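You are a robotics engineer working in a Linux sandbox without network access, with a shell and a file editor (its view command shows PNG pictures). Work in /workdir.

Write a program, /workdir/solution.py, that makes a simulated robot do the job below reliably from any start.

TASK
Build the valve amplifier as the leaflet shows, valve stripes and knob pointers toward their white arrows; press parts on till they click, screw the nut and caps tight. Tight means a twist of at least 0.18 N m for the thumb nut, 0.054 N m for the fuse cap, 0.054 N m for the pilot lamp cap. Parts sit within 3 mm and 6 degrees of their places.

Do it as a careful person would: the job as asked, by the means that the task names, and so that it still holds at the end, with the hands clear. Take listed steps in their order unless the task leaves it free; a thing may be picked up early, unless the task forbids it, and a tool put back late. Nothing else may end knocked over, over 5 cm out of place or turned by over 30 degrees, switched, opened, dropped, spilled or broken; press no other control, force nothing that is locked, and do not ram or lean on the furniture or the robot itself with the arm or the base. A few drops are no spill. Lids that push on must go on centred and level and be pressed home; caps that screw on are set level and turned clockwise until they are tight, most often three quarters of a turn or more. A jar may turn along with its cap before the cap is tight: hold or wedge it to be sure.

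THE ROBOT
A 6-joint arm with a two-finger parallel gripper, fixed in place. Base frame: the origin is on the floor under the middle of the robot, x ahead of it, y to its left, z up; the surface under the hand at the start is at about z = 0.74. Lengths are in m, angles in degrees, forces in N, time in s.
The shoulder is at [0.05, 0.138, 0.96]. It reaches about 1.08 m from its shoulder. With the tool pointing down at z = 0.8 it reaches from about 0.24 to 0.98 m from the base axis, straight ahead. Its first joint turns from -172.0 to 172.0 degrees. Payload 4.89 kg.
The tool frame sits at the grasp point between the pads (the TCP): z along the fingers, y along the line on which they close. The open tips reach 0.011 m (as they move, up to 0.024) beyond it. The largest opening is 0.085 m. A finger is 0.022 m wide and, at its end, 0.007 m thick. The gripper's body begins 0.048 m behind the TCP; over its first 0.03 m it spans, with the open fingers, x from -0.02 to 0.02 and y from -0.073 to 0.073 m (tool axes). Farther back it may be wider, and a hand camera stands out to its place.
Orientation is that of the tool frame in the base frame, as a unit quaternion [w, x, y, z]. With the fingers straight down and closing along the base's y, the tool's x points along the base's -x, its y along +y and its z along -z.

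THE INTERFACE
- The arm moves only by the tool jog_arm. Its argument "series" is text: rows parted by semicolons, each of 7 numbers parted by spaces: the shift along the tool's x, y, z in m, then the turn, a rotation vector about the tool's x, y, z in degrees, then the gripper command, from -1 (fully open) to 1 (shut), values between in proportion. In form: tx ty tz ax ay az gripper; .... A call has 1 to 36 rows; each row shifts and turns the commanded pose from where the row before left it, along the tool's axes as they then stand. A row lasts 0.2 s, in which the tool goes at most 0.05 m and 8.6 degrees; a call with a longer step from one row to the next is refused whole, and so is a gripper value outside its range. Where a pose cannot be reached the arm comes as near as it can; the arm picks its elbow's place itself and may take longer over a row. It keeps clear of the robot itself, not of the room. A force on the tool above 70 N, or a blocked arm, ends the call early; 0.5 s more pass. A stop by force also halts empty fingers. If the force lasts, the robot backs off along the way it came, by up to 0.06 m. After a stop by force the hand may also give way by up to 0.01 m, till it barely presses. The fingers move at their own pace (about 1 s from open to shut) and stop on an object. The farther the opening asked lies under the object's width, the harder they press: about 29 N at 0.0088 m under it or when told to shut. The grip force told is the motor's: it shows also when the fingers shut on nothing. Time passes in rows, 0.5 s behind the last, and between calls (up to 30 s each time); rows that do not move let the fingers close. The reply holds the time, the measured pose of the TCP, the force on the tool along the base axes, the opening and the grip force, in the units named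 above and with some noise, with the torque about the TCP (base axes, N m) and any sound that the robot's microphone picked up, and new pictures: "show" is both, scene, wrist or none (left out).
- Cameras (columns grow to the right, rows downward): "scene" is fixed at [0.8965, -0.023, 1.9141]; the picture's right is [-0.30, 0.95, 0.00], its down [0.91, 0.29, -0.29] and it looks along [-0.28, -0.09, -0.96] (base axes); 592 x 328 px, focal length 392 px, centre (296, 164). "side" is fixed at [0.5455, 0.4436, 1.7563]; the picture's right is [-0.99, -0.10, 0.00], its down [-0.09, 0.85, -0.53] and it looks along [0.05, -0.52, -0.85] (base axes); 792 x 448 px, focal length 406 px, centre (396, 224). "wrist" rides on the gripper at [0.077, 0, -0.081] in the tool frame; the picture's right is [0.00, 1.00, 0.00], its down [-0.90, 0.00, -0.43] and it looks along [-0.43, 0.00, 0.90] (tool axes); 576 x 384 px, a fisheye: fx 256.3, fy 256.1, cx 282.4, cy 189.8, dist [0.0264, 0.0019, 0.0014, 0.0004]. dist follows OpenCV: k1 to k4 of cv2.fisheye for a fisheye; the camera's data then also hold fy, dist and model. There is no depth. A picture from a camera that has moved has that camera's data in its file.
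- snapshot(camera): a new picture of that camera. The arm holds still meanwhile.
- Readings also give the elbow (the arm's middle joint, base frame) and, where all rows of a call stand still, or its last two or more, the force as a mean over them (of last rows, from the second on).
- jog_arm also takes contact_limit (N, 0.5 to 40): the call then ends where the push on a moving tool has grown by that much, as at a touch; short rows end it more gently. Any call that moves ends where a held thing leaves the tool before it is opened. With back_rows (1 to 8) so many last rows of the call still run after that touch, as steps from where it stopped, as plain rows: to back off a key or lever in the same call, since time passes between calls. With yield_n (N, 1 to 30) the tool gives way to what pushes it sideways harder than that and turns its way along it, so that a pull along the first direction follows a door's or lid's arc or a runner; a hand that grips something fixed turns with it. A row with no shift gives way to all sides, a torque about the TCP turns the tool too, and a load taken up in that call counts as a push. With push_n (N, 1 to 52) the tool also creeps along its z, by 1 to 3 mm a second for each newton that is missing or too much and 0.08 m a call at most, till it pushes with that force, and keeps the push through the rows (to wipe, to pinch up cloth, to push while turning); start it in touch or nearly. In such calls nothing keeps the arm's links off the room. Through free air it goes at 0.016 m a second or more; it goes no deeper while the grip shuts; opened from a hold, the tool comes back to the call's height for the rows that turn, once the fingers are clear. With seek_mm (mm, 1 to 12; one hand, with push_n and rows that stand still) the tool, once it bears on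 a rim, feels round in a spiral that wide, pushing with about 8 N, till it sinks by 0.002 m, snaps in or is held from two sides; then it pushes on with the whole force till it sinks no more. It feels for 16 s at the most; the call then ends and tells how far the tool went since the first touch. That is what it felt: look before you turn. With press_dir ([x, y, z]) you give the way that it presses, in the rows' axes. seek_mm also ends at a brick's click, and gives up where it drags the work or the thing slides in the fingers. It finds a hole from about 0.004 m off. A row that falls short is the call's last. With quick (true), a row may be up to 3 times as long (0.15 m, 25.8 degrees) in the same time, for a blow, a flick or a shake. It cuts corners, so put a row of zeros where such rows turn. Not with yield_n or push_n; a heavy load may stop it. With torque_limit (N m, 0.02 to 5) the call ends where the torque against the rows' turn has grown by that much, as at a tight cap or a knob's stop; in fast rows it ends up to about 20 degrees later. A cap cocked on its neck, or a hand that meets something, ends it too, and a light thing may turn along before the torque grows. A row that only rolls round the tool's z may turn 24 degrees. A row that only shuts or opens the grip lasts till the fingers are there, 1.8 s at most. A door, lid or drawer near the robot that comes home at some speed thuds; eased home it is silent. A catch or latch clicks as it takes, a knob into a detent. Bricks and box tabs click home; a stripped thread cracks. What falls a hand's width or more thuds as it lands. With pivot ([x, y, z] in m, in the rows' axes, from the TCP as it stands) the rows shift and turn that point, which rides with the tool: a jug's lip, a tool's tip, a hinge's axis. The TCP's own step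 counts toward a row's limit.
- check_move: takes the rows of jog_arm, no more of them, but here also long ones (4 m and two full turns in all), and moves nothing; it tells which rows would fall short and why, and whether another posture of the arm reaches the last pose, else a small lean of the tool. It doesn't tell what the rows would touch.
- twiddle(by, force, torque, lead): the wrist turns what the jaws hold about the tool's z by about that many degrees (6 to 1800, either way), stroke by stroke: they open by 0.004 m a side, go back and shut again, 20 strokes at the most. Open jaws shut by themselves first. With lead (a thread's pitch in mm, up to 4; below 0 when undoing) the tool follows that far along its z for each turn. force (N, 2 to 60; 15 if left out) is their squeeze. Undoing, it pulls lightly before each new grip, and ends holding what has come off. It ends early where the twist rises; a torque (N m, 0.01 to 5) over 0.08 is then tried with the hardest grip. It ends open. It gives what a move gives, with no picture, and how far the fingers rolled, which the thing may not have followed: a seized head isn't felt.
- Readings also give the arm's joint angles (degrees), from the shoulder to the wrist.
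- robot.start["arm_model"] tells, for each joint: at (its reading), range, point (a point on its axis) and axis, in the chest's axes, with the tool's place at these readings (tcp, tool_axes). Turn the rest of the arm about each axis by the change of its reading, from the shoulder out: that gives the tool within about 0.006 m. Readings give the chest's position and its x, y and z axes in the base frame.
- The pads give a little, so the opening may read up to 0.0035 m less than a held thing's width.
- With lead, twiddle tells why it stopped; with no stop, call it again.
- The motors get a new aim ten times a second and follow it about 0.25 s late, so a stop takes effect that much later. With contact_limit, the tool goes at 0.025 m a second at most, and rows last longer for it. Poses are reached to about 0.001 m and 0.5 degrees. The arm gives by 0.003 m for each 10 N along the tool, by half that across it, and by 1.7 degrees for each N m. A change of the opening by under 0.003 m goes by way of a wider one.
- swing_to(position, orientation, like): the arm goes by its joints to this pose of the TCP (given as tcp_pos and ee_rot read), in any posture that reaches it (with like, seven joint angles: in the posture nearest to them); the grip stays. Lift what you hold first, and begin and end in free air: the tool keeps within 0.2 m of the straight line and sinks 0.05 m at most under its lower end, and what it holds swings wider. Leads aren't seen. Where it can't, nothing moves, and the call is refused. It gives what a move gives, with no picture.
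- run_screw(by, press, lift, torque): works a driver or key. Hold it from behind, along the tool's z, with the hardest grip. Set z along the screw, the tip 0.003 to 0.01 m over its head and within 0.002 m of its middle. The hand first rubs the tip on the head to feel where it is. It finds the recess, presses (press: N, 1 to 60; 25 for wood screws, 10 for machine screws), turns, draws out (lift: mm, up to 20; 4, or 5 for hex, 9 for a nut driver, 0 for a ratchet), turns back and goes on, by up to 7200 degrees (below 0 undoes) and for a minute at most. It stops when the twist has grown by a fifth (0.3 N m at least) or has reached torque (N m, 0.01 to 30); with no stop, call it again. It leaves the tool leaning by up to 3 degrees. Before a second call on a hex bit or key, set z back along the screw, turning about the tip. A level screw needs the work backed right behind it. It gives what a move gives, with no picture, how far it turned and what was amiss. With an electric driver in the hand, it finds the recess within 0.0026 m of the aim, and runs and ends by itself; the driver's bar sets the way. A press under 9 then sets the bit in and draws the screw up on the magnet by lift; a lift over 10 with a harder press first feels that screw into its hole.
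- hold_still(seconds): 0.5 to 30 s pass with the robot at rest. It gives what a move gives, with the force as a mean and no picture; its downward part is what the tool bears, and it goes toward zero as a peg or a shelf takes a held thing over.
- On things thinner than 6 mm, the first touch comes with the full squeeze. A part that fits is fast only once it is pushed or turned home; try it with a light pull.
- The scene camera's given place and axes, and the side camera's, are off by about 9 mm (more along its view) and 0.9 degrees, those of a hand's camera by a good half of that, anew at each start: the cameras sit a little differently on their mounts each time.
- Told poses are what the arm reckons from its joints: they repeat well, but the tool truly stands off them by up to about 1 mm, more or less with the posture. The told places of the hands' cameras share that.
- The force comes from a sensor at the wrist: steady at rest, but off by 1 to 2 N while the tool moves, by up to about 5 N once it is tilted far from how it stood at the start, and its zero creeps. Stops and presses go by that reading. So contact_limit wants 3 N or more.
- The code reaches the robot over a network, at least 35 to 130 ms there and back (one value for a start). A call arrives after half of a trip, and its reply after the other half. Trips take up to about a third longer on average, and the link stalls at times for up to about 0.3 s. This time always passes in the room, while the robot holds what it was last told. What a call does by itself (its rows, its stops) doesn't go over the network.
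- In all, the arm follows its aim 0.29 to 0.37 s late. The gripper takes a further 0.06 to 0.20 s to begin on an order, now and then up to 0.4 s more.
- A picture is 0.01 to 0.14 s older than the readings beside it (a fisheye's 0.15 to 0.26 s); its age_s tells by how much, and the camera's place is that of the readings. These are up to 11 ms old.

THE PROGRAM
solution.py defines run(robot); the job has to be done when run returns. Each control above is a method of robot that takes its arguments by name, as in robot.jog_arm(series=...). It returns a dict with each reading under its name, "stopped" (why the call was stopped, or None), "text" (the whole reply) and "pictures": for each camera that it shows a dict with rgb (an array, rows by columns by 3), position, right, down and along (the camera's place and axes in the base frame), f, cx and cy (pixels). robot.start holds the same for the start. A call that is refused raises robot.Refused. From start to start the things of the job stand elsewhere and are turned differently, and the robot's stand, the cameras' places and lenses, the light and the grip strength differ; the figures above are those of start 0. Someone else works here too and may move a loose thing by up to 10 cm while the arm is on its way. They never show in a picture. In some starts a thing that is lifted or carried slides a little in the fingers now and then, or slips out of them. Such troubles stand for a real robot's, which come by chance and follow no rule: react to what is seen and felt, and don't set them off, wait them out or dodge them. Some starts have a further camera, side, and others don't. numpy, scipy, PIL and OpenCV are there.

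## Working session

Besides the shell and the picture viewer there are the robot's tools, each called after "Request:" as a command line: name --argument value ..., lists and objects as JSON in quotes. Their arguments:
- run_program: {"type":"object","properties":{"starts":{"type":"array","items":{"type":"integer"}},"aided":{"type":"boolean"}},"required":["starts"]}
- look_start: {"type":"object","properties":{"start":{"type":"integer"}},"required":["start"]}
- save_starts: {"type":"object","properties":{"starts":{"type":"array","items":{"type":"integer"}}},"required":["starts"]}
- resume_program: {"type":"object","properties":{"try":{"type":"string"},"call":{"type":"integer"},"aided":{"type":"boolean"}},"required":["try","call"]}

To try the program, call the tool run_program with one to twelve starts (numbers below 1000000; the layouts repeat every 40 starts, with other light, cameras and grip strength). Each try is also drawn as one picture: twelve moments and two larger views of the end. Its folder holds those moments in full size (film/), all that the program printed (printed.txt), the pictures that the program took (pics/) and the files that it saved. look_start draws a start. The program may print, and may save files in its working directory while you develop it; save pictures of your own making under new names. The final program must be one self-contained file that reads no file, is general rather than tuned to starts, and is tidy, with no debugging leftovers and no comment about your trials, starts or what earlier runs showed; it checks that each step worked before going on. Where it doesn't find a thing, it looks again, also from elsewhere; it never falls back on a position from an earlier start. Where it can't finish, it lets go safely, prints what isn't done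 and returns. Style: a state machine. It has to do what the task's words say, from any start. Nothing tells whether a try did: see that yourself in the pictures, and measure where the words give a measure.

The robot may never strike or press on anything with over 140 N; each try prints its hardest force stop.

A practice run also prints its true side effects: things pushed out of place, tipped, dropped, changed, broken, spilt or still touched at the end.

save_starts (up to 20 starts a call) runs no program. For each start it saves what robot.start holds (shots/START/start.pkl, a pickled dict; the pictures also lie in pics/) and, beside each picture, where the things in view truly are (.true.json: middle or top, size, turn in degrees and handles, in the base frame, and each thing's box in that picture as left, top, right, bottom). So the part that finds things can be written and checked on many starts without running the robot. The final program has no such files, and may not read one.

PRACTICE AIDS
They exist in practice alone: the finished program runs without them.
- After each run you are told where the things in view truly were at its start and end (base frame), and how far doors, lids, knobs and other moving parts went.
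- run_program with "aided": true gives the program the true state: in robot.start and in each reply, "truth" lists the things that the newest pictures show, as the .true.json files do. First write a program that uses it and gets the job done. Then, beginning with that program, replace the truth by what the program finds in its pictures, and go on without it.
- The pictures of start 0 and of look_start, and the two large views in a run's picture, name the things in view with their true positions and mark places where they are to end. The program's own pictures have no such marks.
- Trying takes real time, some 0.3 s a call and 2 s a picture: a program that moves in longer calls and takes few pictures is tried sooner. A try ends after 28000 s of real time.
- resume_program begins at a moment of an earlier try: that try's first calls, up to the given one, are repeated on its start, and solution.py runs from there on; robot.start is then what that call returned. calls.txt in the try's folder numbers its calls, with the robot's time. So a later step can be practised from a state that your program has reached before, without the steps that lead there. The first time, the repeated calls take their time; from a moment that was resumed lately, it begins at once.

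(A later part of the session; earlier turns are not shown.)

```bash
cd /workdir && cat src/p_job.py
```

```text
# ---------------------------------------------------------------- the job

def slides(kind):
    """How a part may have moved in the fingers, each way with the gain in fit that it takes to believe it.

    It hardly moves, it sinks, it swings between the pads, or, if it has a round belly, it rolls.
    """
    depth = min(kind.height - kind.tips * MM, 0.024)
    ways = [(0.0, dict(x=0.002, y=0.001)), (0.1, dict(x=0.002, y=0.001, z=depth)),
            (0.16, dict(x=0.012, z=0.012, lean=10)), (0.14, dict(x=0.004, y=0.008, lean=4, roll=9))]
    return ways if kind is RECTIFIER else ways[:3]


class Job:
    """The state machine. Each state is a method that gives the state to follow."""

    def __init__(self, robot):
        self.arm, self.camera, self.world = Arm(robot), Camera(), World()
        self.todo, self.faults = list(STEPS), []
        self.views, self.doubtful = [], []
        self.part = self.grasp = None
        self.held = None      # the held part's pose from the tool
        self.width = 0.0      # what the fingers measured when they shut on it
        self.spin = 0.0       # the heading of its mark from the tool
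        self.turned = 0.0     # how far it has been screwed on
        self.fallen = {}      # the kinds of which one may have fallen over, each with the places to look first
        self.failed = []      # the grips that were blocked in this step
        self.sighted = []     # the places where a fallen part seemed to lie, since the fingers last held something
        self.tries = Counter()

    def run(self):
        state = self.survey
        while state:
            try:
                state = state()
            except Trouble as trouble:
                print(f"{state.__name__}: {trouble}")
                state = self.report if state == self.finish else self.recover

    @property
    def step(self):
        return self.todo[0]

    def attempt(self, what, limit):
        """Counts a try at something in this step, and tells whether it is still allowed."""
        self.tries[what] += 1
        return self.tries[what] <= limit

    # ------------------------------------------------------------ moving and looking

    def look(self):
        return View(self.arm.picture(), self.camera, self.arm.pose, self.arm.width)

    def route_to(self, goal):
        width, load = self.arm.opening, np.zeros((0, 3))
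        if self.held:
            kind = self.part.kind
            shell = np.vstack([circle(kind.radius, UP * z, 10) for z in np.linspace(0, kind.height, 3)])
            width, load = self.width, self.held.to_world(shell)
        return plan_route(self.world, self.arm.pose, unwound(goal), width, load)

    def travel(self, goal):
        corners = self.route_to(goal)
        if corners is None:
            raise Trouble("there is no free way")
        poses = []
        for start, end in zip(corners, corners[1:]):
            if not close(start, end, 0.002, 1):
                poses += between(start, end, 0.03 if self.held else 0.045) + [end]
        if not self.arm.follow(poses or corners[-1:]):
            raise Trouble(f"the arm did not get there ({self.arm.reply['stopped']})")

    def rise(self, height, **options):
        if not self.arm.move(self.arm.pose.raised(height), step=0.012, **options):
            raise Trouble(f"the hand did not come up ({self.arm.reply['stopped']})")

    def feel_down(self, depth, step=0.002):
        """Lowers the tool until it meets something. Tells whether it went all the way."""
        return self.arm.move(self.arm.pose.raised(-depth), step=step, contact_limit=6)

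    def let_go(self):
        self.held = None
        self.arm.grip(self.width + RELEASE)

    # ------------------------------------------------------------ getting to know the table

    def survey(self):
        """Looks over the table from high up, each time from other places, keeping off the walls seen so far."""
        self.arm.opening = FULL_OPENING
        self.arm.move(self.arm.pose.at_height(1.15))
        self.world, self.views = World(), []
        aside = (0, -8, 8)[self.tries["recover"] % 3]
        for azimuth, lean in np.array([(-8, 0), (-40, 0), (-40, -30), (-8, -30), (24, -30), (24, 0)]) + (aside, 0):
            pose = Pose(along(azimuth) * (0.6 if lean else 0.5) + UP * 1.15, azimuth, lean)
            if self.views and self.world.room(pose, FULL_OPENING) < 0.01:
                continue
            self.arm.move(unwound(pose))
            self.views.append(self.look())
            if len(self.views) == 1:
                balance(self.camera, self.views[0])
            if len(self.views) <= 2:
                self.world.table, self.world.table_half = find_table(self.views)
        self.read_furniture()
        return self.calibrate

    def read_furniture(self):
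        world, plan = self.world, Plan(self.views)
        world.table, world.table_half = find_table(self.views)
        on_table = world.inside_table(plan.points) > 0.04
        world.chassis = world.chassis or find_chassis(plan)
        world.rack = find_rack(plan, on_table)
        world.leaflet = world.chassis and find_leaflet(self.views, world.chassis, on_table)
        if not (world.chassis and world.rack and world.leaflet):
            raise Trouble("the chassis, the rack or the leaflet does not show")

    def calibrate(self):
        """Learns how the camera sits on the hand, from views of the chassis on all sides."""
        chassis = self.world.chassis
        views = [view for view in self.views if spacing(view.at, chassis.at) < 0.6]
        base = base_angle(chassis.at)
        for height, turns in ((0.98, (135, 45, -45, -135)), (0.885, (-135, -45, 45, 135))):
            for yaw in base + np.array(turns):
                poses = (Pose(chassis.at + along(yaw) * shift, yaw).at_height(height) for shift in (0.03, 0.0, -0.04))
                pose = next((pose for pose in poses if self.world.room(pose, FULL_OPENING) > 0.02), None)
                if pose and self.route_to(pose):
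                    self.travel(pose)
                    views.append(self.look())
        self.world.chassis, miss = calibrate(views, self.camera, chassis)
        if miss > 0.4:
            raise Trouble("the views of the chassis do not agree")
        self.camera.doubt = 3
        return self.take_stock

    def take_stock(self):
        self.read_furniture()
        world = self.world
        world.parts = [Part(kind, world.in_rack(slot), "rack", 1.0) for kind, slot in RACK_SLOTS]
        self.doubtful = refresh(self.views, world, (0.62, -0.25), (0.55, 0.7))
        world.map_table(Plan(self.views))
        self.views = []
        return self.choose

    # ------------------------------------------------------------ fetching a part

    def choose(self):
        """Picks the part for the next step, the likeliest and nearest of its kind."""
        if not self.todo:
            return self.finish
        if self.part and self.part.place == "lost" and self.tries["search"] < 6:
            return self.search
        self.world.sort_twins()
        parts = [part for part in self.world.parts if part.kind is self.step.kind and part.place in ("loose", "rack")]
        if not parts:
            return self.search
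        if self.part not in parts:
            self.part = max(parts, key=lambda part: (min(part.score, 0.5), -np.hypot(*part.pose.at[:2])))
        return self.approach

    def search(self):
        """Looks for a missing part: where it fell or something like it showed, then all over the table."""
        if not self.attempt("search", 40):
            return self.finish
        kind, count, world = self.step.kind, self.tries["search"] - 1, self.world
        alike = [part.pose.at for part in self.doubtful if part.kind.colour == kind.colour and part.score > 0.24]
        last = self.part.pose if self.part and self.part.kind.colour == kind.colour else world.chassis
        hints = self.fallen.get(kind, [*alike[:4], last.at])
        points = search_points(world, hints)
        if count >= len(points):
            self.fallen[kind] = hints
        point = points[count % len(points)]
        pose = vantage(world, point, (0.0, 70.0, -70.0)[count % 3])
        if pose is None:
            return self.search
        self.arm.opening = FULL_OPENING
        self.travel(pose)
        if kind in self.fallen:
            self.spot_fallen(self.look(), point)
        else:
            refresh([self.look()], world, point[:2], (0.25, 0.25))
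        return self.choose

    def spot_fallen(self, view, point):
        """Takes note of the step's part if it shows in this view; it may have pushed another from its place."""
        world, moved = self.world, displaced(view, self.world)
        if found := find_lost(view, world.without(*moved), self.step, point, self.sighted):
            self.sighted.append(found.point(0.5))
            pushed = list(filter(found.overlaps, moved))
            self.part, world.parts = found, world.without(*pushed).parts + [found]
            if pushed:
                refresh([view], world, found.pose.at[:2], (0.16, 0.16))

    def approach(self):
        """Goes over the part and looks at it and at what stands round it."""
        if not self.attempt("approach", 32):
            return self.finish
        part, arm = self.part, self.arm
        grasp = plan_grasp(self.world, part, self.step, arm.pose, self.failed)
        if grasp is None:
            return self.make_room
        self.hover(grasp)
        if not (self.inspect_racked if part.place == "rack" else self.inspect_loose)(self.look()):
            return self.choose
        self.grasp = plan_grasp(self.world, part, self.step, arm.pose, self.failed)
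        if self.grasp is None:
            return self.make_room
        if not close(above(self.grasp.pose, part), arm.pose, 0.012, 30):
            if self.attempt("look again", 3):
                return self.approach
            self.hover(self.grasp)
        return self.pick

    def hover(self, grasp):
        self.arm.opening = max(grasp.opening, 0.04)
        try:
            self.travel(above(grasp.pose, self.part))
        except Trouble:
            self.failed.append(grasp.pose)
            raise

    def make_room(self):
        """Turns to a part that stands in the way of the chosen one, so that it is moved aside first."""
        other = next(in_the_way(self.world, self.part, self.step, self.arm.pose), None)
        if other is None:
            self.failed = []
            if self.part.place == "loose":
                self.world.forget(self.part)
            raise Trouble(f"there is no room to grip the {self.part.kind.name}")
        self.part = other
        return self.approach

    def inspect_loose(self, view):
        """Measures the chosen part from close by. Tells whether it is there and is the right one."""
        part, world, wanted = self.part, self.world, self.part.kind
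        unsteady = part.fallen or part.kind not in LOOSE
        if not unsteady:
            refresh([view], world, part.pose.at[:2], (0.16, 0.16))
        for cap, knob in TWINS:
            if part.kind in (cap, knob) and not part.pose.lean:
                pose = examine([view], world, knob, part.pose, x=0.008, y=0.008).pose
                part.contrast = read_mark(view, knob, pose)[1]
        world.sort_twins()
        if unsteady:
            seen = find_near(view, world, part)
        else:
            seen = examine([view], world, part.kind, Pose(part.pose.at), x=0.008, y=0.008)
            seen = seen if seen.score > 0.33 else None
        if seen is None or part not in world.parts:
            world.forget(part)
            if part.fallen:
                self.lose()
            return False
        facing, part.pose, part.score = part.pose.yaw, seen.pose, seen.score
        if part.kind.mark and not part.pose.lean:
            yaw, part.contrast = read_mark(view, part.kind, part.pose)
            legible = part.contrast > LEGIBLE[part.kind.mark]
            part.pose = replace(part.pose, yaw=yaw if legible else facing + 110.0)
            if not legible and part.kind is wanted:
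                part.fallen = True
                return False
        return part.kind is wanted

    def inspect_racked(self, view):
        part, world = self.part, self.world
        rack, score = align([view], RACK_OUTLINE, world.rack, x=0.004, y=0.004, yaw=1.5)
        if score < 0.35:
            self.find_again("rack")
            return False
        world.carry_along("rack", rack)
        pose, score = align([view], part_outline(part.kind), Pose(part.pose.at), x=0.002, y=0.002, pull=0.05)
        if score > 0.4:
            part.pose = replace(pose, yaw=part.pose.yaw)
        if part.kind.mark:
            yaw, contrast = read_mark(view, part.kind, pose)
            if contrast > LEGIBLE[part.kind.mark]:
                part.pose = replace(pose, yaw=yaw)
        return True

    def find_again(self, place):
        """Looks from higher up for the chassis or the rack, which is not where it was."""
        point = getattr(self.world, place).at
        for side in (0.0, 60.0, -60.0):
            pose = vantage(self.world, point, side)
            if pose is None:
                continue
            self.travel(pose.at_height(1.1))
            view = self.look()
            plan = Plan([view], point[:2], (0.32, 0.32))
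            if place == "rack":
                found = find_rack(plan, self.world.inside_table(plan.points) > 0.04)
            elif found := find_chassis(plan):
                found = relocate(view, found, found.at) or found
            if found:
                return self.world.carry_along(place, found)
        raise Trouble(f"the {place} does not show")

    def close_on(self, grasp):
        """Lowers the fingers round the part and shuts them."""
        part, arm = self.part, self.arm
        arm.opening = grasp.opening
        arm.settle(above(grasp.pose, part))
        self.feel_down(arm.pose.at[2] - grasp.pose.at[2], step=0.005)
        if arm.pose.at[2] > grasp.pose.at[2] + 0.003:
            self.failed.append(grasp.pose)
            raise Trouble("the fingers met something on the way down")
        most = breadth(part, grasp.pose)
        least = 0.8 * min(part.kind.width * MM, part.kind.height) if grasp.tilt else most
        arm.grip(least - SQUEEZE)
        if not least - 0.0025 < arm.width < most + 0.0025:
            if part.kind is LAMP_CAP and not grasp.tilt and abs(arm.width - RED_KNOB.width * MM) < 0.0015:
                part.contrast = np.inf   # its width tells that it is the knob
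            elif not self.attempt("miss", 1):
                self.lose()
            raise Trouble(f"the fingers did not close on the {part.kind.name}")
        tool = arm.pose
        middle = Pose(tool.to_local(part.point(0.5)) * [1, 0, 1], 0.0, grasp.tilt - tool.lean)
        self.held = replace(middle, at=middle.to_world(-UP * part.kind.height / 2))
        self.width, self.spin, self.sighted, part.place = arm.width, part.pose.yaw - tool.yaw, [], "hand"

    def same_grip(self, tolerance=0.0025):
        return abs(self.arm.width - self.width) < tolerance

    def lose(self):
        """Gives the part up as fallen between where it stood and the hand; after a mere sighting the search goes on."""
        part, hand = self.part, self.arm.pose.at
        self.world.forget(part)
        self.held, part.place = None, "lost"
        if not self.sighted:
            self.fallen[part.kind] = [part.pose.at, hand, (part.pose.at + hand) / 2]
            self.tries["search"] = 0

    def pick(self):
        self.tries["look again"] = 0
        self.close_on(self.grasp)
        self.rise(0.03, contact_limit=20)
        return self.aim if self.grasp.direct else self.set_down

    def resting_places(self):
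        """Poses of the tool and of the held part for leaving that on a bare patch of the table, the best first."""
        world, kind, yaw = self.world, self.part.kind, self.arm.pose.yaw
        radius = np.hypot(*world.bare[:, :2].T)
        spots = world.bare[(radius > 0.42) & (radius < 0.78) & world.in_work_area(world.bare)]
        cost = spacing(spots, self.arm.pose.at) + 5 * ramp(world.gap(spots + UP * 0.005), 0.085, 0.03) \
            + ramp(world.wall_gap(spots), 0.2, 0.1) + ramp(world.inside_table(spots), 0.1, 0.05)
        for spot, turn in itertools.product(spots[np.argsort(cost)][:600:10], sorted(steps(180.0, 45.0), key=abs)):
            place = kind.resting(spot, yaw + turn, self.grasp.righted)
            tool = off_floor(unwound(holding(self.held, place)), self.width, TABLE + 0.002)
            after = Pose(place.at, place.yaw + 180.0 * (place.lean < 0), abs(place.lean))
            if after.lean <= STEEP:
                after = Pose(place.at, place.yaw + self.spin).at_height(TABLE)
            if world.room(tool, self.width + RELEASE) > 0.01 \
                    and (not after.lean or any(righting_grips(world, Part(kind, after), tool))):
                yield tool, after

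    def set_down(self):
        """Leaves the part where it can be gripped afresh, and righted if it still lies."""
        for tool, after in itertools.islice(self.resting_places(), 20):
            if self.route_to(tool.raised(0.08)):
                break
        else:
            raise Trouble("there is no free place for it")
        self.travel(tool.raised(0.08))
        self.arm.settle(tool.raised(0.04), contact_limit=6)
        self.feel_down(0.06, step=0.003)
        self.let_go()
        self.part.pose, self.part.place = after, "loose"
        self.part.fallen |= self.tries["withdraw"] + self.tries["recover"] > 0   # it may have hung askew, and topple
        self.rise(0.05)
        return self.choose

    # ------------------------------------------------------------ fitting it

    @property
    def foot_height(self):
        """Of the held part, in millimetres above the plate."""
        return (self.arm.pose.to_world(self.held.at)[2] - self.world.chassis.at[2]) / MM

    @property
    def on_fitting(self):
        """Whether the held part has been started on its fitting."""
        over = spacing(self.arm.pose.at, seat_point(self.world, self.step)) < 0.015
        return over and self.foot_height < self.step.entry + 5

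    def tool_for(self, height, yaw):
        """The tool's pose that has the held part over its place. A mark decides the yaw."""
        step = self.step
        if step.kind.mark:
            yaw += wrap(self.world.chassis.yaw + step.facing - self.spin - yaw)
        return holding(self.held, Pose(seat_point(self.world, step, height), yaw))

    def measure_held(self, view, far):
        """Finds how the part sits in the fingers now; `far` if it may have slid a long way."""
        kind, tool = self.part.kind, view.tool
        if not self.arm.laden:
            raise Trouble(f"the {kind.name} is no longer in the fingers")
        self.width = self.arm.width
        if kind in (BULB, FUSE):
            return
        expected, fits = Pose(tool.to_world(self.held.at), *tool.angles + self.held.angles), []
        for margin, spans in slides(kind)[:None if far else 1]:
            pose, score = align([view], part_outline(kind), expected, **spans, pull=0.03)
            yaw, contrast = read_mark(view, kind, pose) if kind.mark else (tool.yaw, 1.0)
            fits.append((score - margin + 0.3 * min(contrast, 0.7), pose, score, yaw, contrast))
        _, pose, score, yaw, contrast = max(fits, key=lambda fit: fit[0])
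        if score < 0.22 or contrast < LEGIBLE[kind.mark]:
            raise Trouble(f"the {kind.name} does not show well in the fingers")
        self.held, self.spin = Pose(tool.to_local(pose.at), *pose.angles - tool.angles), yaw - tool.yaw

    def aim(self):
        """Holds the part just over its place, and measures both in one picture."""
        if not self.attempt("aim", 12):
            return self.finish
        step, world, arm = self.step, self.world, self.arm
        if not self.same_grip(0.0015):
            self.measure_held(self.look(), far=True)
        yaws = [arm.pose.yaw] if step.kind.mark else arm.pose.yaw + steps(180.0, 15.0)
        costs = [placing_cost(world, step, tool) + abs(unwound(tool).yaw - arm.pose.yaw) / 150
                 for tool in (self.tool_for(step.seat, yaw) for yaw in yaws)]
        if min(costs) == np.inf:
            return self.set_down
        self.travel(self.tool_for(max(step.entry + 14, 26), yaws[np.argmin(costs)]))
        view = self.look()
        self.measure_held(view, far=True)
        if chassis := relocate(view, world.chassis, seat_point(world, step)):
            world.carry_along("chassis", chassis)
        elif self.attempt("find the chassis", 1 + self.tries["withdraw"]):
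            self.find_again("chassis")
            return self.aim
        goal = self.tool_for(self.foot_height, arm.pose.yaw)
        return self.insert if close(goal, arm.pose, 0.005, 8) else self.aim

    def insert(self):
        """Lowers the part on to its seat, and feels round for the way in if it sticks."""
        step, arm = self.step, self.arm
        arm.clicked = False
        arm.settle(self.tool_for(step.entry + 5, arm.pose.yaw), contact_limit=6)
        if step.kind.mark:
            self.feel_down((self.foot_height - step.seat - 6) * MM)
            self.true_up()
        for seek in (0, 3, 5, None):
            self.feel_down((self.foot_height - step.seat + 4) * MM)
            if not self.same_grip():
                raise Trouble(f"the {step.kind.name} is not in the fingers as it was")
            if self.foot_height < step.seat + (7 if arm.clicked else 2.5) - 1.5 * min(step.kind.tips, 0):
                return {"click": self.press, "screw": self.screw}.get(step.fastening, self.release)
            if seek:
                arm.send([[0] * 6] * 3, push_n=8, seek_mm=seek)
        return self.withdraw

    def true_up(self):
        """Turns the part, started on its fitting, till its mark points at the arrow."""
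        for _ in range(3):
            self.measure_held(self.look(), far=False)
            error = wrap(self.world.chassis.yaw + self.step.facing - self.spin - self.arm.pose.yaw)
            if abs(error) > 0.7:
                self.arm.move(replace(self.arm.pose, yaw=self.arm.pose.yaw + error))
            if abs(error) < 2.5:
                return
        raise Trouble("its mark does not come to the arrow")

    def press(self):
        """Pushes the part home, a little harder each time, till it clicks."""
        start = self.arm.pose
        for depth in (0.004, 0.008):
            pushed = start.raised(-depth)
            self.arm.follow([*between(start, pushed, 0.0015), pushed, pushed, *between(pushed, start, 0.003)])
            if self.arm.clicked:
                return self.release
        return self.withdraw

    def screw(self):
        """Turns the part till it is tight. If that comes far too soon it is cocked, and is undone."""
        step, arm = self.step, self.arm
        thread = 360.0 * step.travel / step.pitch
        for margin in (0.06,) * (1 + int(thread / 1000)) + (0.04, 0.025):
            arm.call("twiddle", by=1080, force=15, torque=step.torque + margin, lead=step.pitch)
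            arm.opening = arm.width
            self.turned += abs(arm.reply.get("fingers rolled", 0.0))
            if "torque asked" in (arm.reply["stopped"] or ""):
                if self.turned > 0.5 * thread:
                    return self.release
                arm.call("twiddle", by=-self.turned - 180.0, force=15, lead=-step.pitch)
                self.turned = 0.0
                break
        arm.grip(step.kind.width * MM - SQUEEZE)
        return self.withdraw

    def withdraw(self):
        """Lifts the part off for a new try. One that holds on its seat against a light pull stays, unless askew."""
        if not self.attempt("withdraw", 5):
            return self.finish
        step, pull = self.step, 25 if self.tries["askew"] else 8
        clear = self.arm.pose.raised(max(step.entry + 8 - self.foot_height, 12) * MM)
        if self.arm.move(clear, step=0.002, contact_limit=pull):
            return self.set_down if self.tries["withdraw"] == 2 and step.kind not in FIDDLY else self.aim
        if not self.arm.laden:
            raise Trouble(f"the {step.kind.name} stayed behind")
        if step.fastening == "click" and self.foot_height < step.seat + 3:
            return self.release
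        return self.screw if step.fastening == "screw" else self.withdraw

    def release(self):
        part, step = self.part, self.step
        self.let_go()
        part.pose = Pose(seat_point(self.world, step, step.seat - step.travel), self.world.chassis.yaw + step.facing)
        part.place = "chassis"
        self.rise(max(part.kind.height - part.kind.tips * MM + 0.012, 0.035))
        return self.check

    def check(self):
        """Looks whether the part sits where it should; if it doesn't seem to, the fingers have to tell."""
        part, view = self.part, self.look()
        self.world.carry_along("chassis", relocate(view, self.world.chassis, part.pose.at) or self.world.chassis)
        expected = Pose(part.pose.at, view.tool.yaw)
        pose, score = align([view], part_outline(part.kind), expected, y=0.001, z=0.008, pull=0.03)
        if (score < 0.3 or pose.at[2] > part.pose.at[2] + 0.0025) and self.attempt("regrip", 2):
            return self.regrip
        error = wrap(read_mark(view, part.kind, pose)[0] - part.pose.yaw) if part.kind.mark else 0.0
        if abs(error) > 4.5 and self.attempt("askew", 2):
            part.pose = replace(part.pose, yaw=part.pose.yaw + error)
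            return self.regrip
        if abs(error) > 6:
            self.faults.append(f"the {part.kind.name} has clicked in {error:.0f} degrees off its arrow")
        self.todo.pop(0)
        self.tries.clear()
        self.part, self.turned, self.failed = None, 0.0, []
        return self.choose

    def regrip(self):
        """Takes hold of the part in its place again, to fasten it or to fit it anew."""
        part = self.part
        self.grasp = Grasp(grip_pose(part.kind, part.pose.raised(-min(part.kind.tips * MM, 0)).at, self.arm.pose.yaw),
                           self.width + RELEASE)
        self.close_on(self.grasp)
        return self.screw if self.step.fastening == "screw" else self.withdraw

    # ------------------------------------------------------------ trouble, and the end

    def recover(self):
        """Goes on with the part if the fingers still have it, and otherwise looks for it again."""
        arm, part = self.arm, self.part
        if not self.attempt("recover", 10):
            return self.finish
        if not self.world.parts:
            return self.survey
        if self.held and arm.laden:
            if self.on_fitting:
                return self.withdraw
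            keep = self.grasp.direct and (self.tries["recover"] % 2 or part.kind in FIDDLY)
            return self.aim if keep else self.set_down
        if part and part.place in ("hand", "chassis"):
            self.lose()
        arm.grip(max(arm.opening, arm.width + 0.008))
        arm.move(lifted(arm.pose, 0.9), step=0.012)
        return self.choose

    def finish(self):
        """Leaves a part that is still in the fingers at rest, and takes the hand clear."""
        if self.held and not self.on_fitting:
            with suppress(Trouble):
                self.set_down()
        if self.held:
            self.feel_down(self.arm.pose.at[2] - TABLE, step=0.004)
            self.let_go()
        self.arm.move(lifted(self.arm.pose, 1.05), step=0.02)
        return self.report

    def report(self):
        for fault in self.faults + [f"the {step.kind.name} is not fitted" for step in self.todo]:
            print(f"not done: {fault}")


def run(robot):
    Job(robot).run()
```

```bash
cd /workdir && cat src/k_kin.py && sed -n 186,200p runs/044_start44/trace.txt | cut -c1-420; cat runs/044_start44/printed.txt | tail -30
```

```text
# ---------------------------------------------------------------- the arm

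SHOULDER = np.array([0.06, 0.0, 0.96])
UPPER_ARM, FOREARM, WRIST_SIDE, WRIST_LINK, HAND_LENGTH = 0.425, 0.392, 0.134, 0.1, 0.242
FULL_OPENING, FINGER_WIDTH = 0.0853, 0.022
SQUEEZE, RELEASE = 0.014, 0.009   # how far the fingers are told to go under a part's width, and over it


def tip_reach(opening):
    """How far the finger tips stand beyond the TCP."""
    return float(np.interp(opening, [0.021, 0.0425, 0.064, FULL_OPENING], [0.0242, 0.0224, 0.0182, 0.0111]))


def finger_boxes(opening):
    """Lowest and highest corners of boxes round the fingers, from the TCP, with z up the hand."""
    half, tip = opening / 2 / MM, -tip_reach(opening) / MM
    right = [((-11, half, tip), (11, half + 8, tip + 19)), ((-11, half, tip + 19), (11, half + 14, tip + 38)),
             ((-14, half, tip + 38), (14, half + 31, tip + 60)), ((-20, half, 46), (20, 60 + 0.32 * half, 80))]
    return [np.sort(np.array(box) * [1, side, 1], axis=0) * MM for box in right for side in (1, -1)]


CAMERA_AT = np.array([-77, 0, 81]) * MM
PALM_BOX = np.array([(-30, -42, 64), (30, 42, 80)]) * MM   # what the palm hides from the camera
BODY_BOXES = np.array([[(-20, -42, 48), (20, 42, 80)], [(-22, -64, 80), (22, 64, 110)],
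                       [(-38, -38, 78), (38, 38, 140)], [(-98, -20, 74), (-38, 20, 125)],
                       [(38, -25, 85), (58, 25, 140)]]) * MM


@lru_cache(maxsize=64)
def hand_points(opening):
    """Points on the surface of the hand, from the TCP."""
    points = []
    for low, high in [*finger_boxes(opening), *BODY_BOXES]:
        step = 0.006 if low[2] < 0.02 else 0.014
        box = grid(*(np.linspace(a, b, 2 + int((b - a) / step)) for a, b in zip(low, high)))
        points.append(box[(np.isclose(box, low) | np.isclose(box, high)).sum(1) >= 1 + (box[:, 2] > low[2])])
    return np.vstack(points)


@dataclass
class Posture:
    """Angles of four of the joints, and spheres (x, y, z, radius) that together hold the arm."""
    base: float
    elbow: float
    wrist: float
    twist: float
    spheres: np.ndarray


def base_angle(hub):
    """The first joint's angle that brings the wrist's hub to this point."""
    return heading(hub - SHOULDER) - np.degrees(np.arcsin(WRIST_SIDE / max(spacing(hub, SHOULDER), WRIST_SIDE)))


def posture(pose):
    """The elbow-up posture that reaches a tool pose with room to spare, or None."""
    tool_x, _, tool_z = pose.tool_axes.T
    hub = pose.at - HAND_LENGTH * tool_z
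    if spacing(hub, SHOULDER) < 0.25:
        return None
    base = base_angle(hub)
    ahead, left = along(base), along(base + 90.0)
    link = unit(np.cross(tool_z, left))
    span = hub - WRIST_LINK * link - WRIST_SIDE * left - SHOULDER
    cosine = (span @ span - UPPER_ARM ** 2 - FOREARM ** 2) / (2 * UPPER_ARM * FOREARM)
    elbow = np.degrees(np.arccos(np.clip(cosine, -1, 1)))
    wrist = np.degrees(np.arccos(tool_z @ left))
    twist = np.degrees(np.arctan2(np.cross(tool_x, link) @ tool_z, -link @ tool_x))
    if not (15 < elbow < 152 and 35 < wrist < 145 and abs(twist) < 172):
        return None
    bend = np.radians(elbow)
    upper = np.arctan2(span @ ahead, span[2]) - np.arctan2(FOREARM * np.sin(bend), UPPER_ARM + FOREARM * np.cos(bend))
    joint = SHOULDER + UPPER_ARM * (ahead * np.sin(upper) + UP * np.cos(upper))
    end = SHOULDER + span
    capsules = [(joint + 0.02 * left, joint + 0.14 * left, 0.06), (joint, end, 0.045),
                (end - 0.015 * left, end + 0.13 * left, 0.045), (hub - 0.11 * link, hub + 0.01 * link, 0.045),
                (hub - 0.02 * tool_z, hub + 0.11 * tool_z, 0.043)]
    spheres = [np.c_[np.linspace(a, b, 2 + int(np.linalg.norm(b - a) / 0.04)),
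                     np.full(2 + int(np.linalg.norm(b - a) / 0.04), r)] for a, b, r in capsules]
    return Posture(base, elbow, wrist, twist, np.vstack(spheres))


def unwound(pose):
    """The same pose, its yaw counted the way the last joint has to turn to get there."""
    joints = posture(pose)
    if joints is None:
        return pose
    near = joints.base - joints.twist
    return replace(pose, yaw=near + wrap(pose.yaw - near))


def close(a, b, distance, angle):
    return np.linalg.norm(a.at - b.at) < distance and np.abs(a.angles - b.angles).sum() < angle


def between(start, end, step, turn=7.0):
    """Evenly spaced poses after `start`, up to and with `end`."""
    angle = np.abs(end.angles - start.angles).sum()
    count = int(np.ceil(max(np.linalg.norm(end.at - start.at) / step, angle / turn, 1) - 1e-6))
    return [Pose(start.at + (end.at - start.at) * t, *start.angles + (end.angles - start.angles) * t)
            for t in np.arange(1, count + 1) / count]
   TROUBLE the part has slipped out of the fingers
12 cream knob recover #176 t412 r330 at[0.433 -0.550 0.879] y-125 l-7 w8.3 h53.0 held[0.0 0.0 -30.2]
12 cream knob search #178 t414 r331 at[0.432 -0.551 0.900] y-125 l-7 w16.5
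      mark 76.5 c-0.29
      mark 48.3 c0.00
      mark -176.4 c-0.02
12 cream knob approach #180 t418 r334 at[0.376 -0.755 0.990] y-95 l-0 w85.1 part[0.224 -0.650 0.754] s0.47
      mark 161.1 c-0.01
12 cream knob pick #182 t426 r339 at[0.249 -0.646 0.843] y-167 l-45 w39.9 part[0.225 -0.651 0.754] s0.63
      settle n3 e[-0.6 -0.0 0.2] -0.2 0.3
      down 78.2 went[-0.4 0.8 -78.5]
12 cream knob set_down #188 t438 r345 at[0.248 -0.646 0.793] y-169 l-45 w24.8 h-13.7 held[9.2 0.0 -24.5]
   TROUBLE the arm did not get there (None)
12 cream knob recover #189 t443 r349 at[0.177 -0.483 0.881] y-207 l35 w24.8 h59.4 held[9.2 0.0 -24.5]
12 cream knob set_down #189 t443 r349 at[0.177 -0.483 0.881] y-207 l35 w24.8 h59.4 held[9.2 0.0 -24.5]
5tran:sw18 ok, 8lamp:sw18 ok, 10red :sw28 ok, 12crea:sw-18 FAIL, 14capa:sw40 ok, 18shie:sw-18 ok, 19shie:sw-40 ok
left 0 [] 
```

```bash
cd /workdir && cat src/a_base.py src/b_things.py && cat dev/trace.py && cat dev/seg.py
```

```text
"""Builds the valve amplifier: a state machine over the steps of the leaflet.

Every part is found in the pictures of the hand camera, gripped from above, measured
again in the fingers, and fitted under force control. Lengths are in metres and angles
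in degrees, except where a table says millimetres.
"""
import copy
import itertools
from collections import Counter
from contextlib import suppress
from dataclasses import dataclass, field, replace
from functools import cached_property, lru_cache

import cv2
import numpy as np
from scipy import ndimage
from scipy.interpolate import RegularGridInterpolator
from scipy.optimize import least_squares
from scipy.spatial.transform import Rotation

MM = 0.001
UP = np.array([0.0, 0.0, 1.0])
TABLE = 0.74


# ---------------------------------------------------------------- geometry

def wrap(angle):
    return (angle + 180.0) % 360.0 - 180.0


def heading(vector):
    return float(np.degrees(np.arctan2(vector[1], vector[0])))


def along(angle):
    """Level unit vector (or vectors) with this heading."""
    a = np.radians(angle)
    return np.stack([np.cos(a), np.sin(a), np.zeros_like(a)], -1)


def unit(vectors):
    return vectors / np.maximum(np.linalg.norm(vectors, axis=-1, keepdims=True), 1e-12)


def spacing(a, b):
    """Level distance between points."""
    return np.linalg.norm(np.asarray(a)[..., :2] - np.asarray(b)[..., :2], axis=-1)


def turn_z(angle):
    return np.array([along(angle), along(angle + 90.0), UP]).T


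def ramp(value, zero, one):
    return np.clip((value - zero) / (one - zero), 0, 1)


def grid(*ranges):
    """All combinations of the values given, one to a row."""
    return np.stack(np.meshgrid(*ranges, indexing="ij"), -1).reshape(-1, len(ranges))


def steps(half, step):
    """Values from -half to half."""
    return np.arange(-round(half / step), round(half / step) + 1) * step


@dataclass(frozen=True)
class Pose:
    """A place, and turns about the vertical (yaw), then the turned x axis (roll), then the turned y axis (lean)."""
    at: np.ndarray
    yaw: float = 0.0
    lean: float = 0.0
    roll: float = 0.0

    @property
    def angles(self):
        return np.array([self.yaw, self.lean, self.roll])

    @cached_property
    def axes(self):
        return Rotation.from_euler("ZXY", [self.yaw, self.roll, self.lean], degrees=True).as_matrix()

    @property
    def tool_axes(self):
        """The axes of a tool in this pose: it points down, its camera toward -x."""
        return self.axes * [-1, 1, -1]

    def to_world(self, points):
        return self.at + np.asarray(points) @ self.axes.T

    def to_local(self, points):
        return (np.asarray(points) - self.at) @ self.axes

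    def shifted(self, shift):
        return replace(self, at=self.at + shift)

    def raised(self, height):
        return self.shifted(UP * height)

    def at_height(self, z):
        return self.raised(z - self.at[2])


class Trouble(Exception):
    """A step did not go as it should."""


# ---------------------------------------------------------------- the kit (millimetres)

@dataclass(frozen=True)
class Kind:
    """A sort of part. Its shape is a stack of convex pieces, each a list of (radius, height)."""
    name: str
    colour: str
    band: tuple           # a radius, and the heights between which it has that colour
    outline: tuple        # the pieces that show clearly from above
    width: float          # between the pads
    tips: float           # height of the finger tips above the foot, when gripped
    mark: str = ""        # what shows its direction: a pointer or a stripe
    underside: tuple = ()  # the pieces that show once it has fallen over
    tilts: tuple = ()     # the leans at which it may then lie
    bulge: tuple = ()     # (radius, top) of what the outline leaves out
    square: bool = False  # it is as long as it is thick, so that only its knurls tell which way it lies

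    @cached_property
    def hull(self):
        """Radii and tops, in metres, of upright cylinders that together hold the part."""
        return np.array([np.vstack(self.outline).max(0), *self.bulge]) * MM

    @property
    def radius(self):
        return self.hull[:, 0].max()

    @property
    def height(self):
        return self.hull[:, 1].max()

    def resting(self, point, yaw, lean):
        """The pose of a part that rests on a floor, its middle over this point of it."""
        radii, heights = np.vstack([*self.outline, *self.underside, (0, 0)]).T * MM
        axis = Pose(point, yaw, lean).axes[:, 2]
        lift = np.max(radii * np.hypot(*axis[:2]) - heights * axis[2])
        return Pose(point - self.height / 2 * axis * [1, 1, 0] + UP * lift, yaw, lean)


def rings(height, *radii):
    return tuple(((radius, height),) for radius in radii)


def drum(radius, foot, top, *circles):
    """A cylinder, with its top face and the circles on that."""
    return ((radius, foot), (radius, top)), *rings(top, radius, *circles)


def dome(radius, foot, top):
    return tuple((radius * np.cos(a), foot + (top - foot) * np.sin(a)) for a in np.radians([0, 20, 40, 60, 80]))


def knob(colour):
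    skirt, body = ((13.5, 0.5), (13.5, 3)), ((11, 3.7), (11, 19), (9.7, 20))
    return Kind(f"{colour} knob", colour, (9.4, 0.5, 19.5), (skirt, body, *rings(20, 9.7)), 21.5, 6,
                "pointer", rings(0.5, 13.5, 3), (95, 180))


def valve(name, colour, base, crown, width, tips, tilt, bulge=()):
    pins, plate = ((9.5, 2), (9.5, base[0])), ((8, base[1]), (8, crown[1]))
    return Kind(f"{name} valve", colour, (14.5, *base), (*drum(16, *base), dome(*crown)), width, tips,
                "stripe", (pins, *rings(base[0], 16), plate), (tilt,), bulge)


TRANSFORMER = Kind("transformer", "copper", (20, 2, 29), (((28.7, 4), (28.2, 28)), *rings(29.7, 3.3)), 58, 8,
                   underside=(((27, 0.5), (28.7, 4)), *rings(0, 3.3)), tilts=(90,))
WASHER = Kind("washer", "steel", (15, 2, 2), rings(2, 21, 2.8), 41.5, -4.5)
NUT = Kind("thumb nut", "brass", (8.2, 3.3, 14), drum(11.7, 3.3, 14, 2.7), 25, 3,
           underside=(((7, 0), (7, 3.3)), *rings(0, 7, 2.7)), tilts=(90, 180), bulge=((12.5, 14),))
BULB = Kind("bulb", "brass", (3, 0, 13), (((5.2, 14), *dome(5.2, 24.5, 28.5)),), 10.5, 19,
            underside=(((4, 0), (4, 14)),), tilts=(87,))
FUSE = Kind("fuse", "steel", (2, 0, 32), drum(3, 10, 32), 6.4, 24, underside=(((3, 0), (3, 32)),), tilts=(90,))
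LAMP_CAP = Kind("lamp cap", "red", (9, 10, 28), (*rings(10, 13), ((12, 10), *dome(12, 16, 28))), 26, 3,
                underside=(((13, 0), (13, 10)), *rings(0, 13, 10)), tilts=(95, 115, 132, 148, 180))
FUSE_CAP = Kind("fuse cap", "black", (7.4, 0.4, 20.5), drum(10.5, 0.4, 20.5), 21, 6,
                underside=rings(0.4, 10.5, 7.5), tilts=(90, 180), square=True)
RED_KNOB, CREAM_KNOB, BLACK_KNOB = map(knob, ("red", "cream", "black"))
CAPACITOR = Kind("capacitor", "blue", (10.5, 0.7, 50), (((15, 0.7), (15, 49)), *rings(50, 11.7)), 30, 30,
                 underside=rings(0.7, 15), tilts=(90, 180))
RECTIFIER = valve("rectifier", "bakelite", (13.5, 34), (14.1, 98, 108.5), 41, 65, 85, ((20.5, 90),))
POWER_VALVE = valve("power", "brown", (14, 34.5), (14.5, 82, 93.5), 29.5, 61, 92)
SMALL_VALVE = valve("small", "red", (14.6, 30.5), (14, 61, 71.5), 28, 43, 93)
SHIELD = Kind("shield", "steel", (12, 0, 65), rings(65, 17.5, 7.8), 39.5, 40,
              underside=(((20, 0), (20, 63.5)), *rings(0, 20, 17)), tilts=(90, 180), bulge=((20, 65),))

LOOSE = (TRANSFORMER, NUT, LAMP_CAP, FUSE_CAP, RED_KNOB, CREAM_KNOB, BLACK_KNOB, CAPACITOR, SHIELD)
FIDDLY = (WASHER, BULB, FUSE)                             # too thin to be put down and picked up again
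TWINS = ((LAMP_CAP, RED_KNOB), (FUSE_CAP, BLACK_KNOB))   # a cap and a knob that look alike
TWIN_CONTRAST = 0.22                                      # a pointer stands out more than this, a cap's top less
LEGIBLE = {"pointer": 0.11, "stripe": 0.22, "": 0.0}      # the least contrast at which a mark can be read

CHASSIS_HALF, CHASSIS_TOP = np.array([160, 100]) * MM, TABLE + 56 * MM
SOCKETS = [(-35, 66), (40, 66), (115, 66), (56, -2), (124, -2)]
SHAFTS = [(-55, -68), (5, -68), (65, -68), (125, -68)]
CUPS = [(-68, -4), (-8, -2)]
BOLT, LAMP_HOLDER, FUSE_HOLDER = (-115, 58), (-125, -70), (-130, -14)
ARROWS = np.array([(x, y - 25, 0) for x, y in SOCKETS] + [(x, y + 20, 0) for x, y in SHAFTS]) * MM

RACK_HALF, RACK_TOP = np.array([122, 60]) * MM, TABLE + 22 * MM
RACK_SLOTS = [(RECTIFIER, (-96, -34, -14.6)), (WASHER, (-32, -34, 10)), (FUSE, (32, -34, -10)),
              (SMALL_VALVE, (96, -34, -14.6)), (POWER_VALVE, (-96, 34, -14.6)), (POWER_VALVE, (-32, 34, -14.6)),
              (BULB, (32, 34, -10)), (SMALL_VALVE, (96, 34, -14.6))]

LEAFLET_HALF, LEAFLET_DEPTH, LEAFLET_HEIGHT = 209 * MM, 150 * MM, 261 * MM


@dataclass(frozen=True)
class Step:
    """A step of the leaflet. Heights are those of the part's foot above the chassis's plate."""
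    kind: Kind
    spot: tuple
    entry: float          # where the part first meets its fitting
    seat: float           # where it is home, or where its thread begins
    fastening: str = ""   # a click, a screw, or none
    facing: float = 0.0   # heading of its mark on the chassis
    pitch: float = 0.0
    travel: float = 0.0   # how far it screws down
    torque: float = 0.0   # what counts as tight, in N m


STEPS = [
    Step(TRANSFORMER, BOLT, 50, 1),
    Step(WASHER, BOLT, 50, 31),
    Step(NUT, BOLT, 50, 38, "screw", pitch=0.8, travel=5, torque=0.18),
    Step(BULB, LAMP_HOLDER, 13, 2, "click"),
    Step(FUSE, FUSE_HOLDER, 24, 2),
    Step(LAMP_CAP, LAMP_HOLDER, 30, 10, "screw", pitch=1.5, travel=3, torque=0.054),
    Step(FUSE_CAP, FUSE_HOLDER, 34, 19, "screw", pitch=1.5, travel=3, torque=0.054),
    *(Step(kind, spot, 16, 4, "click", 90)
      for kind, spot in zip((RED_KNOB, CREAM_KNOB, CREAM_KNOB, BLACK_KNOB), SHAFTS)),
    *(Step(CAPACITOR, spot, 12, 0, "click") for spot in CUPS),
    *(Step(kind, spot, 4, -10.6, "click", -90)
      for kind, spot in zip((RECTIFIER, POWER_VALVE, POWER_VALVE, SMALL_VALVE, SMALL_VALVE), SOCKETS)),
    *(Step(SHIELD, spot, 62, 0.5, "click") for spot in SOCKETS[3:]),
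]


# ======== development trace
import pickle as _pk, time as _tm, traceback as _tb, sys as _sys
_LOG=open('trace.txt','w'); _VIEWS=[]; _ST={'s':'','job':None}; _print=print
def _p(*a): _print(*a,file=_LOG,flush=True)
print=_p
def _f(v,s=1,n=1): return '['+' '.join(f'{x*s:.{n}f}' for x in v)+']'
_call=Arm.call
def call(self,control,**k):
    _call(self,control,**k); r=self.reply; j=_ST['job']; _ST['n']=_ST.get('n',0)+1
    if r['stopped'] or r.get('heard') or control!='jog_arm' or 'push_n' in k:
        ex=' '.join(f'{a.split()[-1]}={b}' for a,b in r.items() if a in('heard','fingers rolled') or 'since' in a or 'went' in a)
        why=(r['stopped'] or '').split('; the commanded')[0].replace('stopped in row','row').replace('the force on the tool changed by as much as was asked','touch')
        _p(f"      #{_ST['n']} {control[:3]}{' seek' if 'seek_mm' in k else ''} F{_f(r['force'])} w{r['gripper_width']*1e3:.1f} h{j.foot_height if j and j.held and j.world.chassis else 0:.1f}",why[:150],ex)
Arm.call=call
_settle=Arm.settle
def settle(self,pose,**k):
    n=_ST['n']; r=_settle(self,pose,**k); _p(f"      settle n{_ST['n']-n} e{_f(self.pose.at-pose.at,1e3)} {self.pose.yaw-pose.yaw:.1f} {self.pose.lean-pose.lean:.1f}"); return r
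Arm.settle=settle
_fd=Job.feel_down
def feel_down(self,depth,step=0.002):
    a=self.arm.pose; r=_fd(self,depth,step); _p(f'      down {depth*1e3:.1f} went{_f(self.arm.pose.at-a.at,1e3)}'); return r
Job.feel_down=feel_down
_look=Job.look
def look(self):
    v=_look(self); pic=dict(self.arm.reply['pictures']['wrist']); pic['rgb']=cv2.imencode('.png',pic['rgb'])[1]
    P=lambda p:p and (p.at,p.yaw,p.lean,p.roll)
    _VIEWS.append(dict(state=_ST['s'],n=_ST['n'],step=20-len(self.todo),pic=pic,tool=P(v.tool),opening=v.opening,held=P(self.held),part=self.part and (self.part.kind.name,P(self.part.pose),self.part.place),mount=self.camera.mount.copy(),cast=self.camera.cast,chassis=P(self.world.chassis),rack=P(self.world.rack),leaflet=P(self.world.leaflet),table=(P(self.world.table),self.world.table_half),parts=[(p.kind.name,P(p.pose),p.place) for p in self.world.parts],truth=self.arm.reply.get('truth')))
    return v
Job.look=look
_align=align
def align(views,outline,pose,**k):
    q,s=_align(views,outline,pose,**k)
    who=_sys._getframe(1).f_code.co_name
    if who in('measure_held','check','inspect_racked'): _p(f'      {who} d{_f(pose.to_local(q.at),1e3)} yaw{q.yaw-pose.yaw:.1f} lean{q.lean-pose.lean:.1f},{q.roll-pose.roll:.1f} s{s:.2f}')
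    return q,s
_mark=read_mark
def read_mark(view,kind,pose):
    a,c=_mark(view,kind,pose); _p(f'      mark {wrap(a-view.tool.yaw):.1f} c{c:.2f}'); return a,c
_rel=relocate
def relocate(view,ch,near):
    q=_rel(view,ch,near); _p('      relocate',q and f'd{_f(q.to_world(ch.to_local(near))-near,1e3)} yaw{q.yaw-ch.yaw:.2f}'); return q
def _run(self):
    _ST['job']=self; state=self.survey; t0=_tm.time(); log=Counter()
    while state:
        _ST['s']=n=state.__name__; a=self.arm; p=a.pose
        if n in('search','withdraw','regrip','set_down','make_room'): log[f'{20-len(self.todo)}{n}']+=1
        if n!='choose': _p(f"{20-len(self.todo)} {self.todo[0].kind.name if self.todo else ''} {n} #{_ST.get('n',0)} t{a.reply['clock']:.0f} r{_tm.time()-t0:.0f} at{_f(p.at,1,3)} y{p.yaw:.0f} l{p.lean:.0f} w{a.width*1e3:.1f}"+(f" h{self.foot_height:.1f} held{_f(self.held.at,1e3)}" if self.held else '')+(f" part{_f(self.part.pose.at,1,3)} s{self.part.score:.2f}" if n in('approach','pick') else ''))
        try: state=state()
        except Trouble as e:
            log[f'{20-len(self.todo)}{n}:{e}'[:70]]+=1; _p('   TROUBLE',e); state=self.report if n=='finish' else self.recover
        if n=='take_stock': _p('   stock',_f(self.camera.mount,1e3),' '.join(f'{p.kind.name}:{p.score:.2f}' for p in self.world.parts if p.place=='loose'))
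    _print('left',len(self.todo),self.faults,'; '.join(f'{k}*{v}' if v>1 else k for k,v in log.items())[:500] if 'PROB' not in globals() else '')
def run(robot):
    try: _run(Job(robot))
    finally: _pk.dump(_VIEWS,open('views.pkl','wb'))
import sys,re,glob
run=sys.argv[1]; L=open(glob.glob(f'/workdir/runs/{run}')[0]+'/trace.txt').read().splitlines()
for step in sys.argv[2:]:
    on=False; out=[]
    for l in L:
        if l[:1].isdigit():
            on=l.split()[0]==step
            if on:
                m=re.search(r' (\w+) #(\d+) .*?at(\[.*?\]) y(\S+) l(\S+)(.*)',l); s=m[1]
                p=re.search(r'part(\[.*?\]) s(\S+)',l)
                out.append(s[:6]+m[2]+(p[1].replace('0.','.')+p[2][1:] if p and s=='approach' else f'(y{m[4]} l{m[5]})' if s in('pick',) else ''))
        elif on and ('TROUBLE' in l or 'DROPPED' in l or 'GIVEUP' in l):
            m=re.search(r"'centre': (\[.*?\])",l)
            out.append('<'+(' '.join(l.split()[1:3])+(m[1] if m else '') if 'DROPPED' in l else l.strip().replace('TROUBLE ','')[:45])+'>')
    s=' '.join(o for o in out if not o.startswith('recove') and 'test drop' not in o); s=re.sub(r'(search\d+ )(search\d+ )+',lambda m:m[1][:-1]+f'x{m[0].count("search")} ',s)
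    print(run,step,':',s[:int(__import__('os').environ.get('N',900))])
```

```bash
cd /workdir && sed -n 196,235p runs/044_start44/trace.txt | cut -c1-220; sed -n 188,192p runs/044_start44/calls.txt | cut -c1-1200
```

```text
      down 78.2 went[-0.4 0.8 -78.5]
12 cream knob set_down #188 t438 r345 at[0.248 -0.646 0.793] y-169 l-45 w24.8 h-13.7 held[9.2 0.0 -24.5]
   TROUBLE the arm did not get there (None)
12 cream knob recover #189 t443 r349 at[0.177 -0.483 0.881] y-207 l35 w24.8 h59.4 held[9.2 0.0 -24.5]
12 cream knob set_down #189 t443 r349 at[0.177 -0.483 0.881] y-207 l35 w24.8 h59.4 held[9.2 0.0 -24.5]
   TROUBLE the arm did not get there (None)
12 cream knob recover #190 t444 r350 at[0.177 -0.483 0.881] y-207 l35 w24.8 h59.3 held[9.2 0.0 -24.5]
12 cream knob set_down #190 t444 r350 at[0.177 -0.483 0.881] y-207 l35 w24.8 h59.3 held[9.2 0.0 -24.5]
   TROUBLE the arm did not get there (None)
12 cream knob recover #191 t445 r351 at[0.177 -0.483 0.881] y-207 l35 w24.8 h59.3 held[9.2 0.0 -24.5]
12 cream knob set_down #191 t445 r351 at[0.177 -0.483 0.881] y-207 l35 w24.8 h59.3 held[9.2 0.0 -24.5]
   TROUBLE the arm did not get there (None)
12 cream knob recover #192 t446 r352 at[0.177 -0.483 0.881] y-207 l35 w24.8 h59.3 held[9.2 0.0 -24.5]
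12 cream knob set_down #192 t446 r352 at[0.177 -0.483 0.881] y-207 l35 w24.8 h59.3 held[9.2 0.0 -24.5]
   TROUBLE the arm did not get there (None)
12 cream knob recover #193 t447 r352 at[0.177 -0.483 0.881] y-207 l35 w24.8 h59.3 held[9.2 0.0 -24.5]
12 cream knob set_down #193 t447 r352 at[0.177 -0.483 0.881] y-207 l35 w24.8 h59.3 held[9.2 0.0 -24.5]
   TROUBLE the arm did not get there (None)
12 cream knob recover #194 t448 r353 at[0.177 -0.483 0.881] y-207 l35 w24.8 h59.4 held[9.2 0.0 -24.5]
12 cream knob set_down #194 t448 r353 at[0.177 -0.483 0.881] y-207 l35 w24.8 h59.4 held[9.2 0.0 -24.5]
   TROUBLE the arm did not get there (None)
12 cream knob recover #195 t449 r354 at[0.177 -0.483 0.881] y-207 l35 w24.8 h59.3 held[9.2 0.0 -24.5]
12 cream knob set_down #195 t449 r354 at[0.177 -0.483 0.881] y-207 l35 w24.8 h59.3 held[9.2 0.0 -24.5]
   TROUBLE the arm did not get there (None)
12 cream knob recover #196 t450 r355 at[0.177 -0.483 0.881] y-207 l35 w24.8 h59.3 held[9.2 0.0 -24.5]
12 cream knob set_down #196 t450 r355 at[0.177 -0.483 0.881] y-207 l35 w24.8 h59.3 held[9.2 0.0 -24.5]
   TROUBLE the arm did not get there (None)
12 cream knob recover #197 t451 r355 at[0.177 -0.483 0.881] y-207 l35 w24.8 h59.3 held[9.2 0.0 -24.5]
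12 cream knob set_down #197 t451 r355 at[0.177 -0.483 0.881] y-207 l35 w24.8 h59.3 held[9.2 0.0 -24.5]
   TROUBLE the arm did not get there (None)
12 cream knob recover #198 t452 r356 at[0.177 -0.483 0.881] y-207 l35 w24.8 h59.3 held[9.2 0.0 -24.5]
12 cream knob finish #198 t452 r356 at[0.177 -0.483 0.881] y-207 l35 w24.8 h59.3 held[9.2 0.0 -24.5]
   GIVEUP
      #200 jog F[-0.5 -0.5 0.7] w34.0 h0.0  heard=thud
13 black knob approach #201 t455 r358 at[0.177 -0.483 0.889] y-207 l35 w34.0 part[0.428 -0.533 0.740] s0.45
      mark 171.2 c0.82
      mark 171.2 c0.82
13 black knob approach #203 t461 r362 at[0.427 -0.532 0.842] y-152 l-0 w39.9 part[0.428 -0.533 0.740] s0.56
      mark 141.7 c0.79
      mark 141.7 c0.72
188 434.5 s jog_arm
189 435.8 s jog_arm
190 437.9 s jog_arm
191 443.4 s jog_arm
192 444.4 s jog_arm
```

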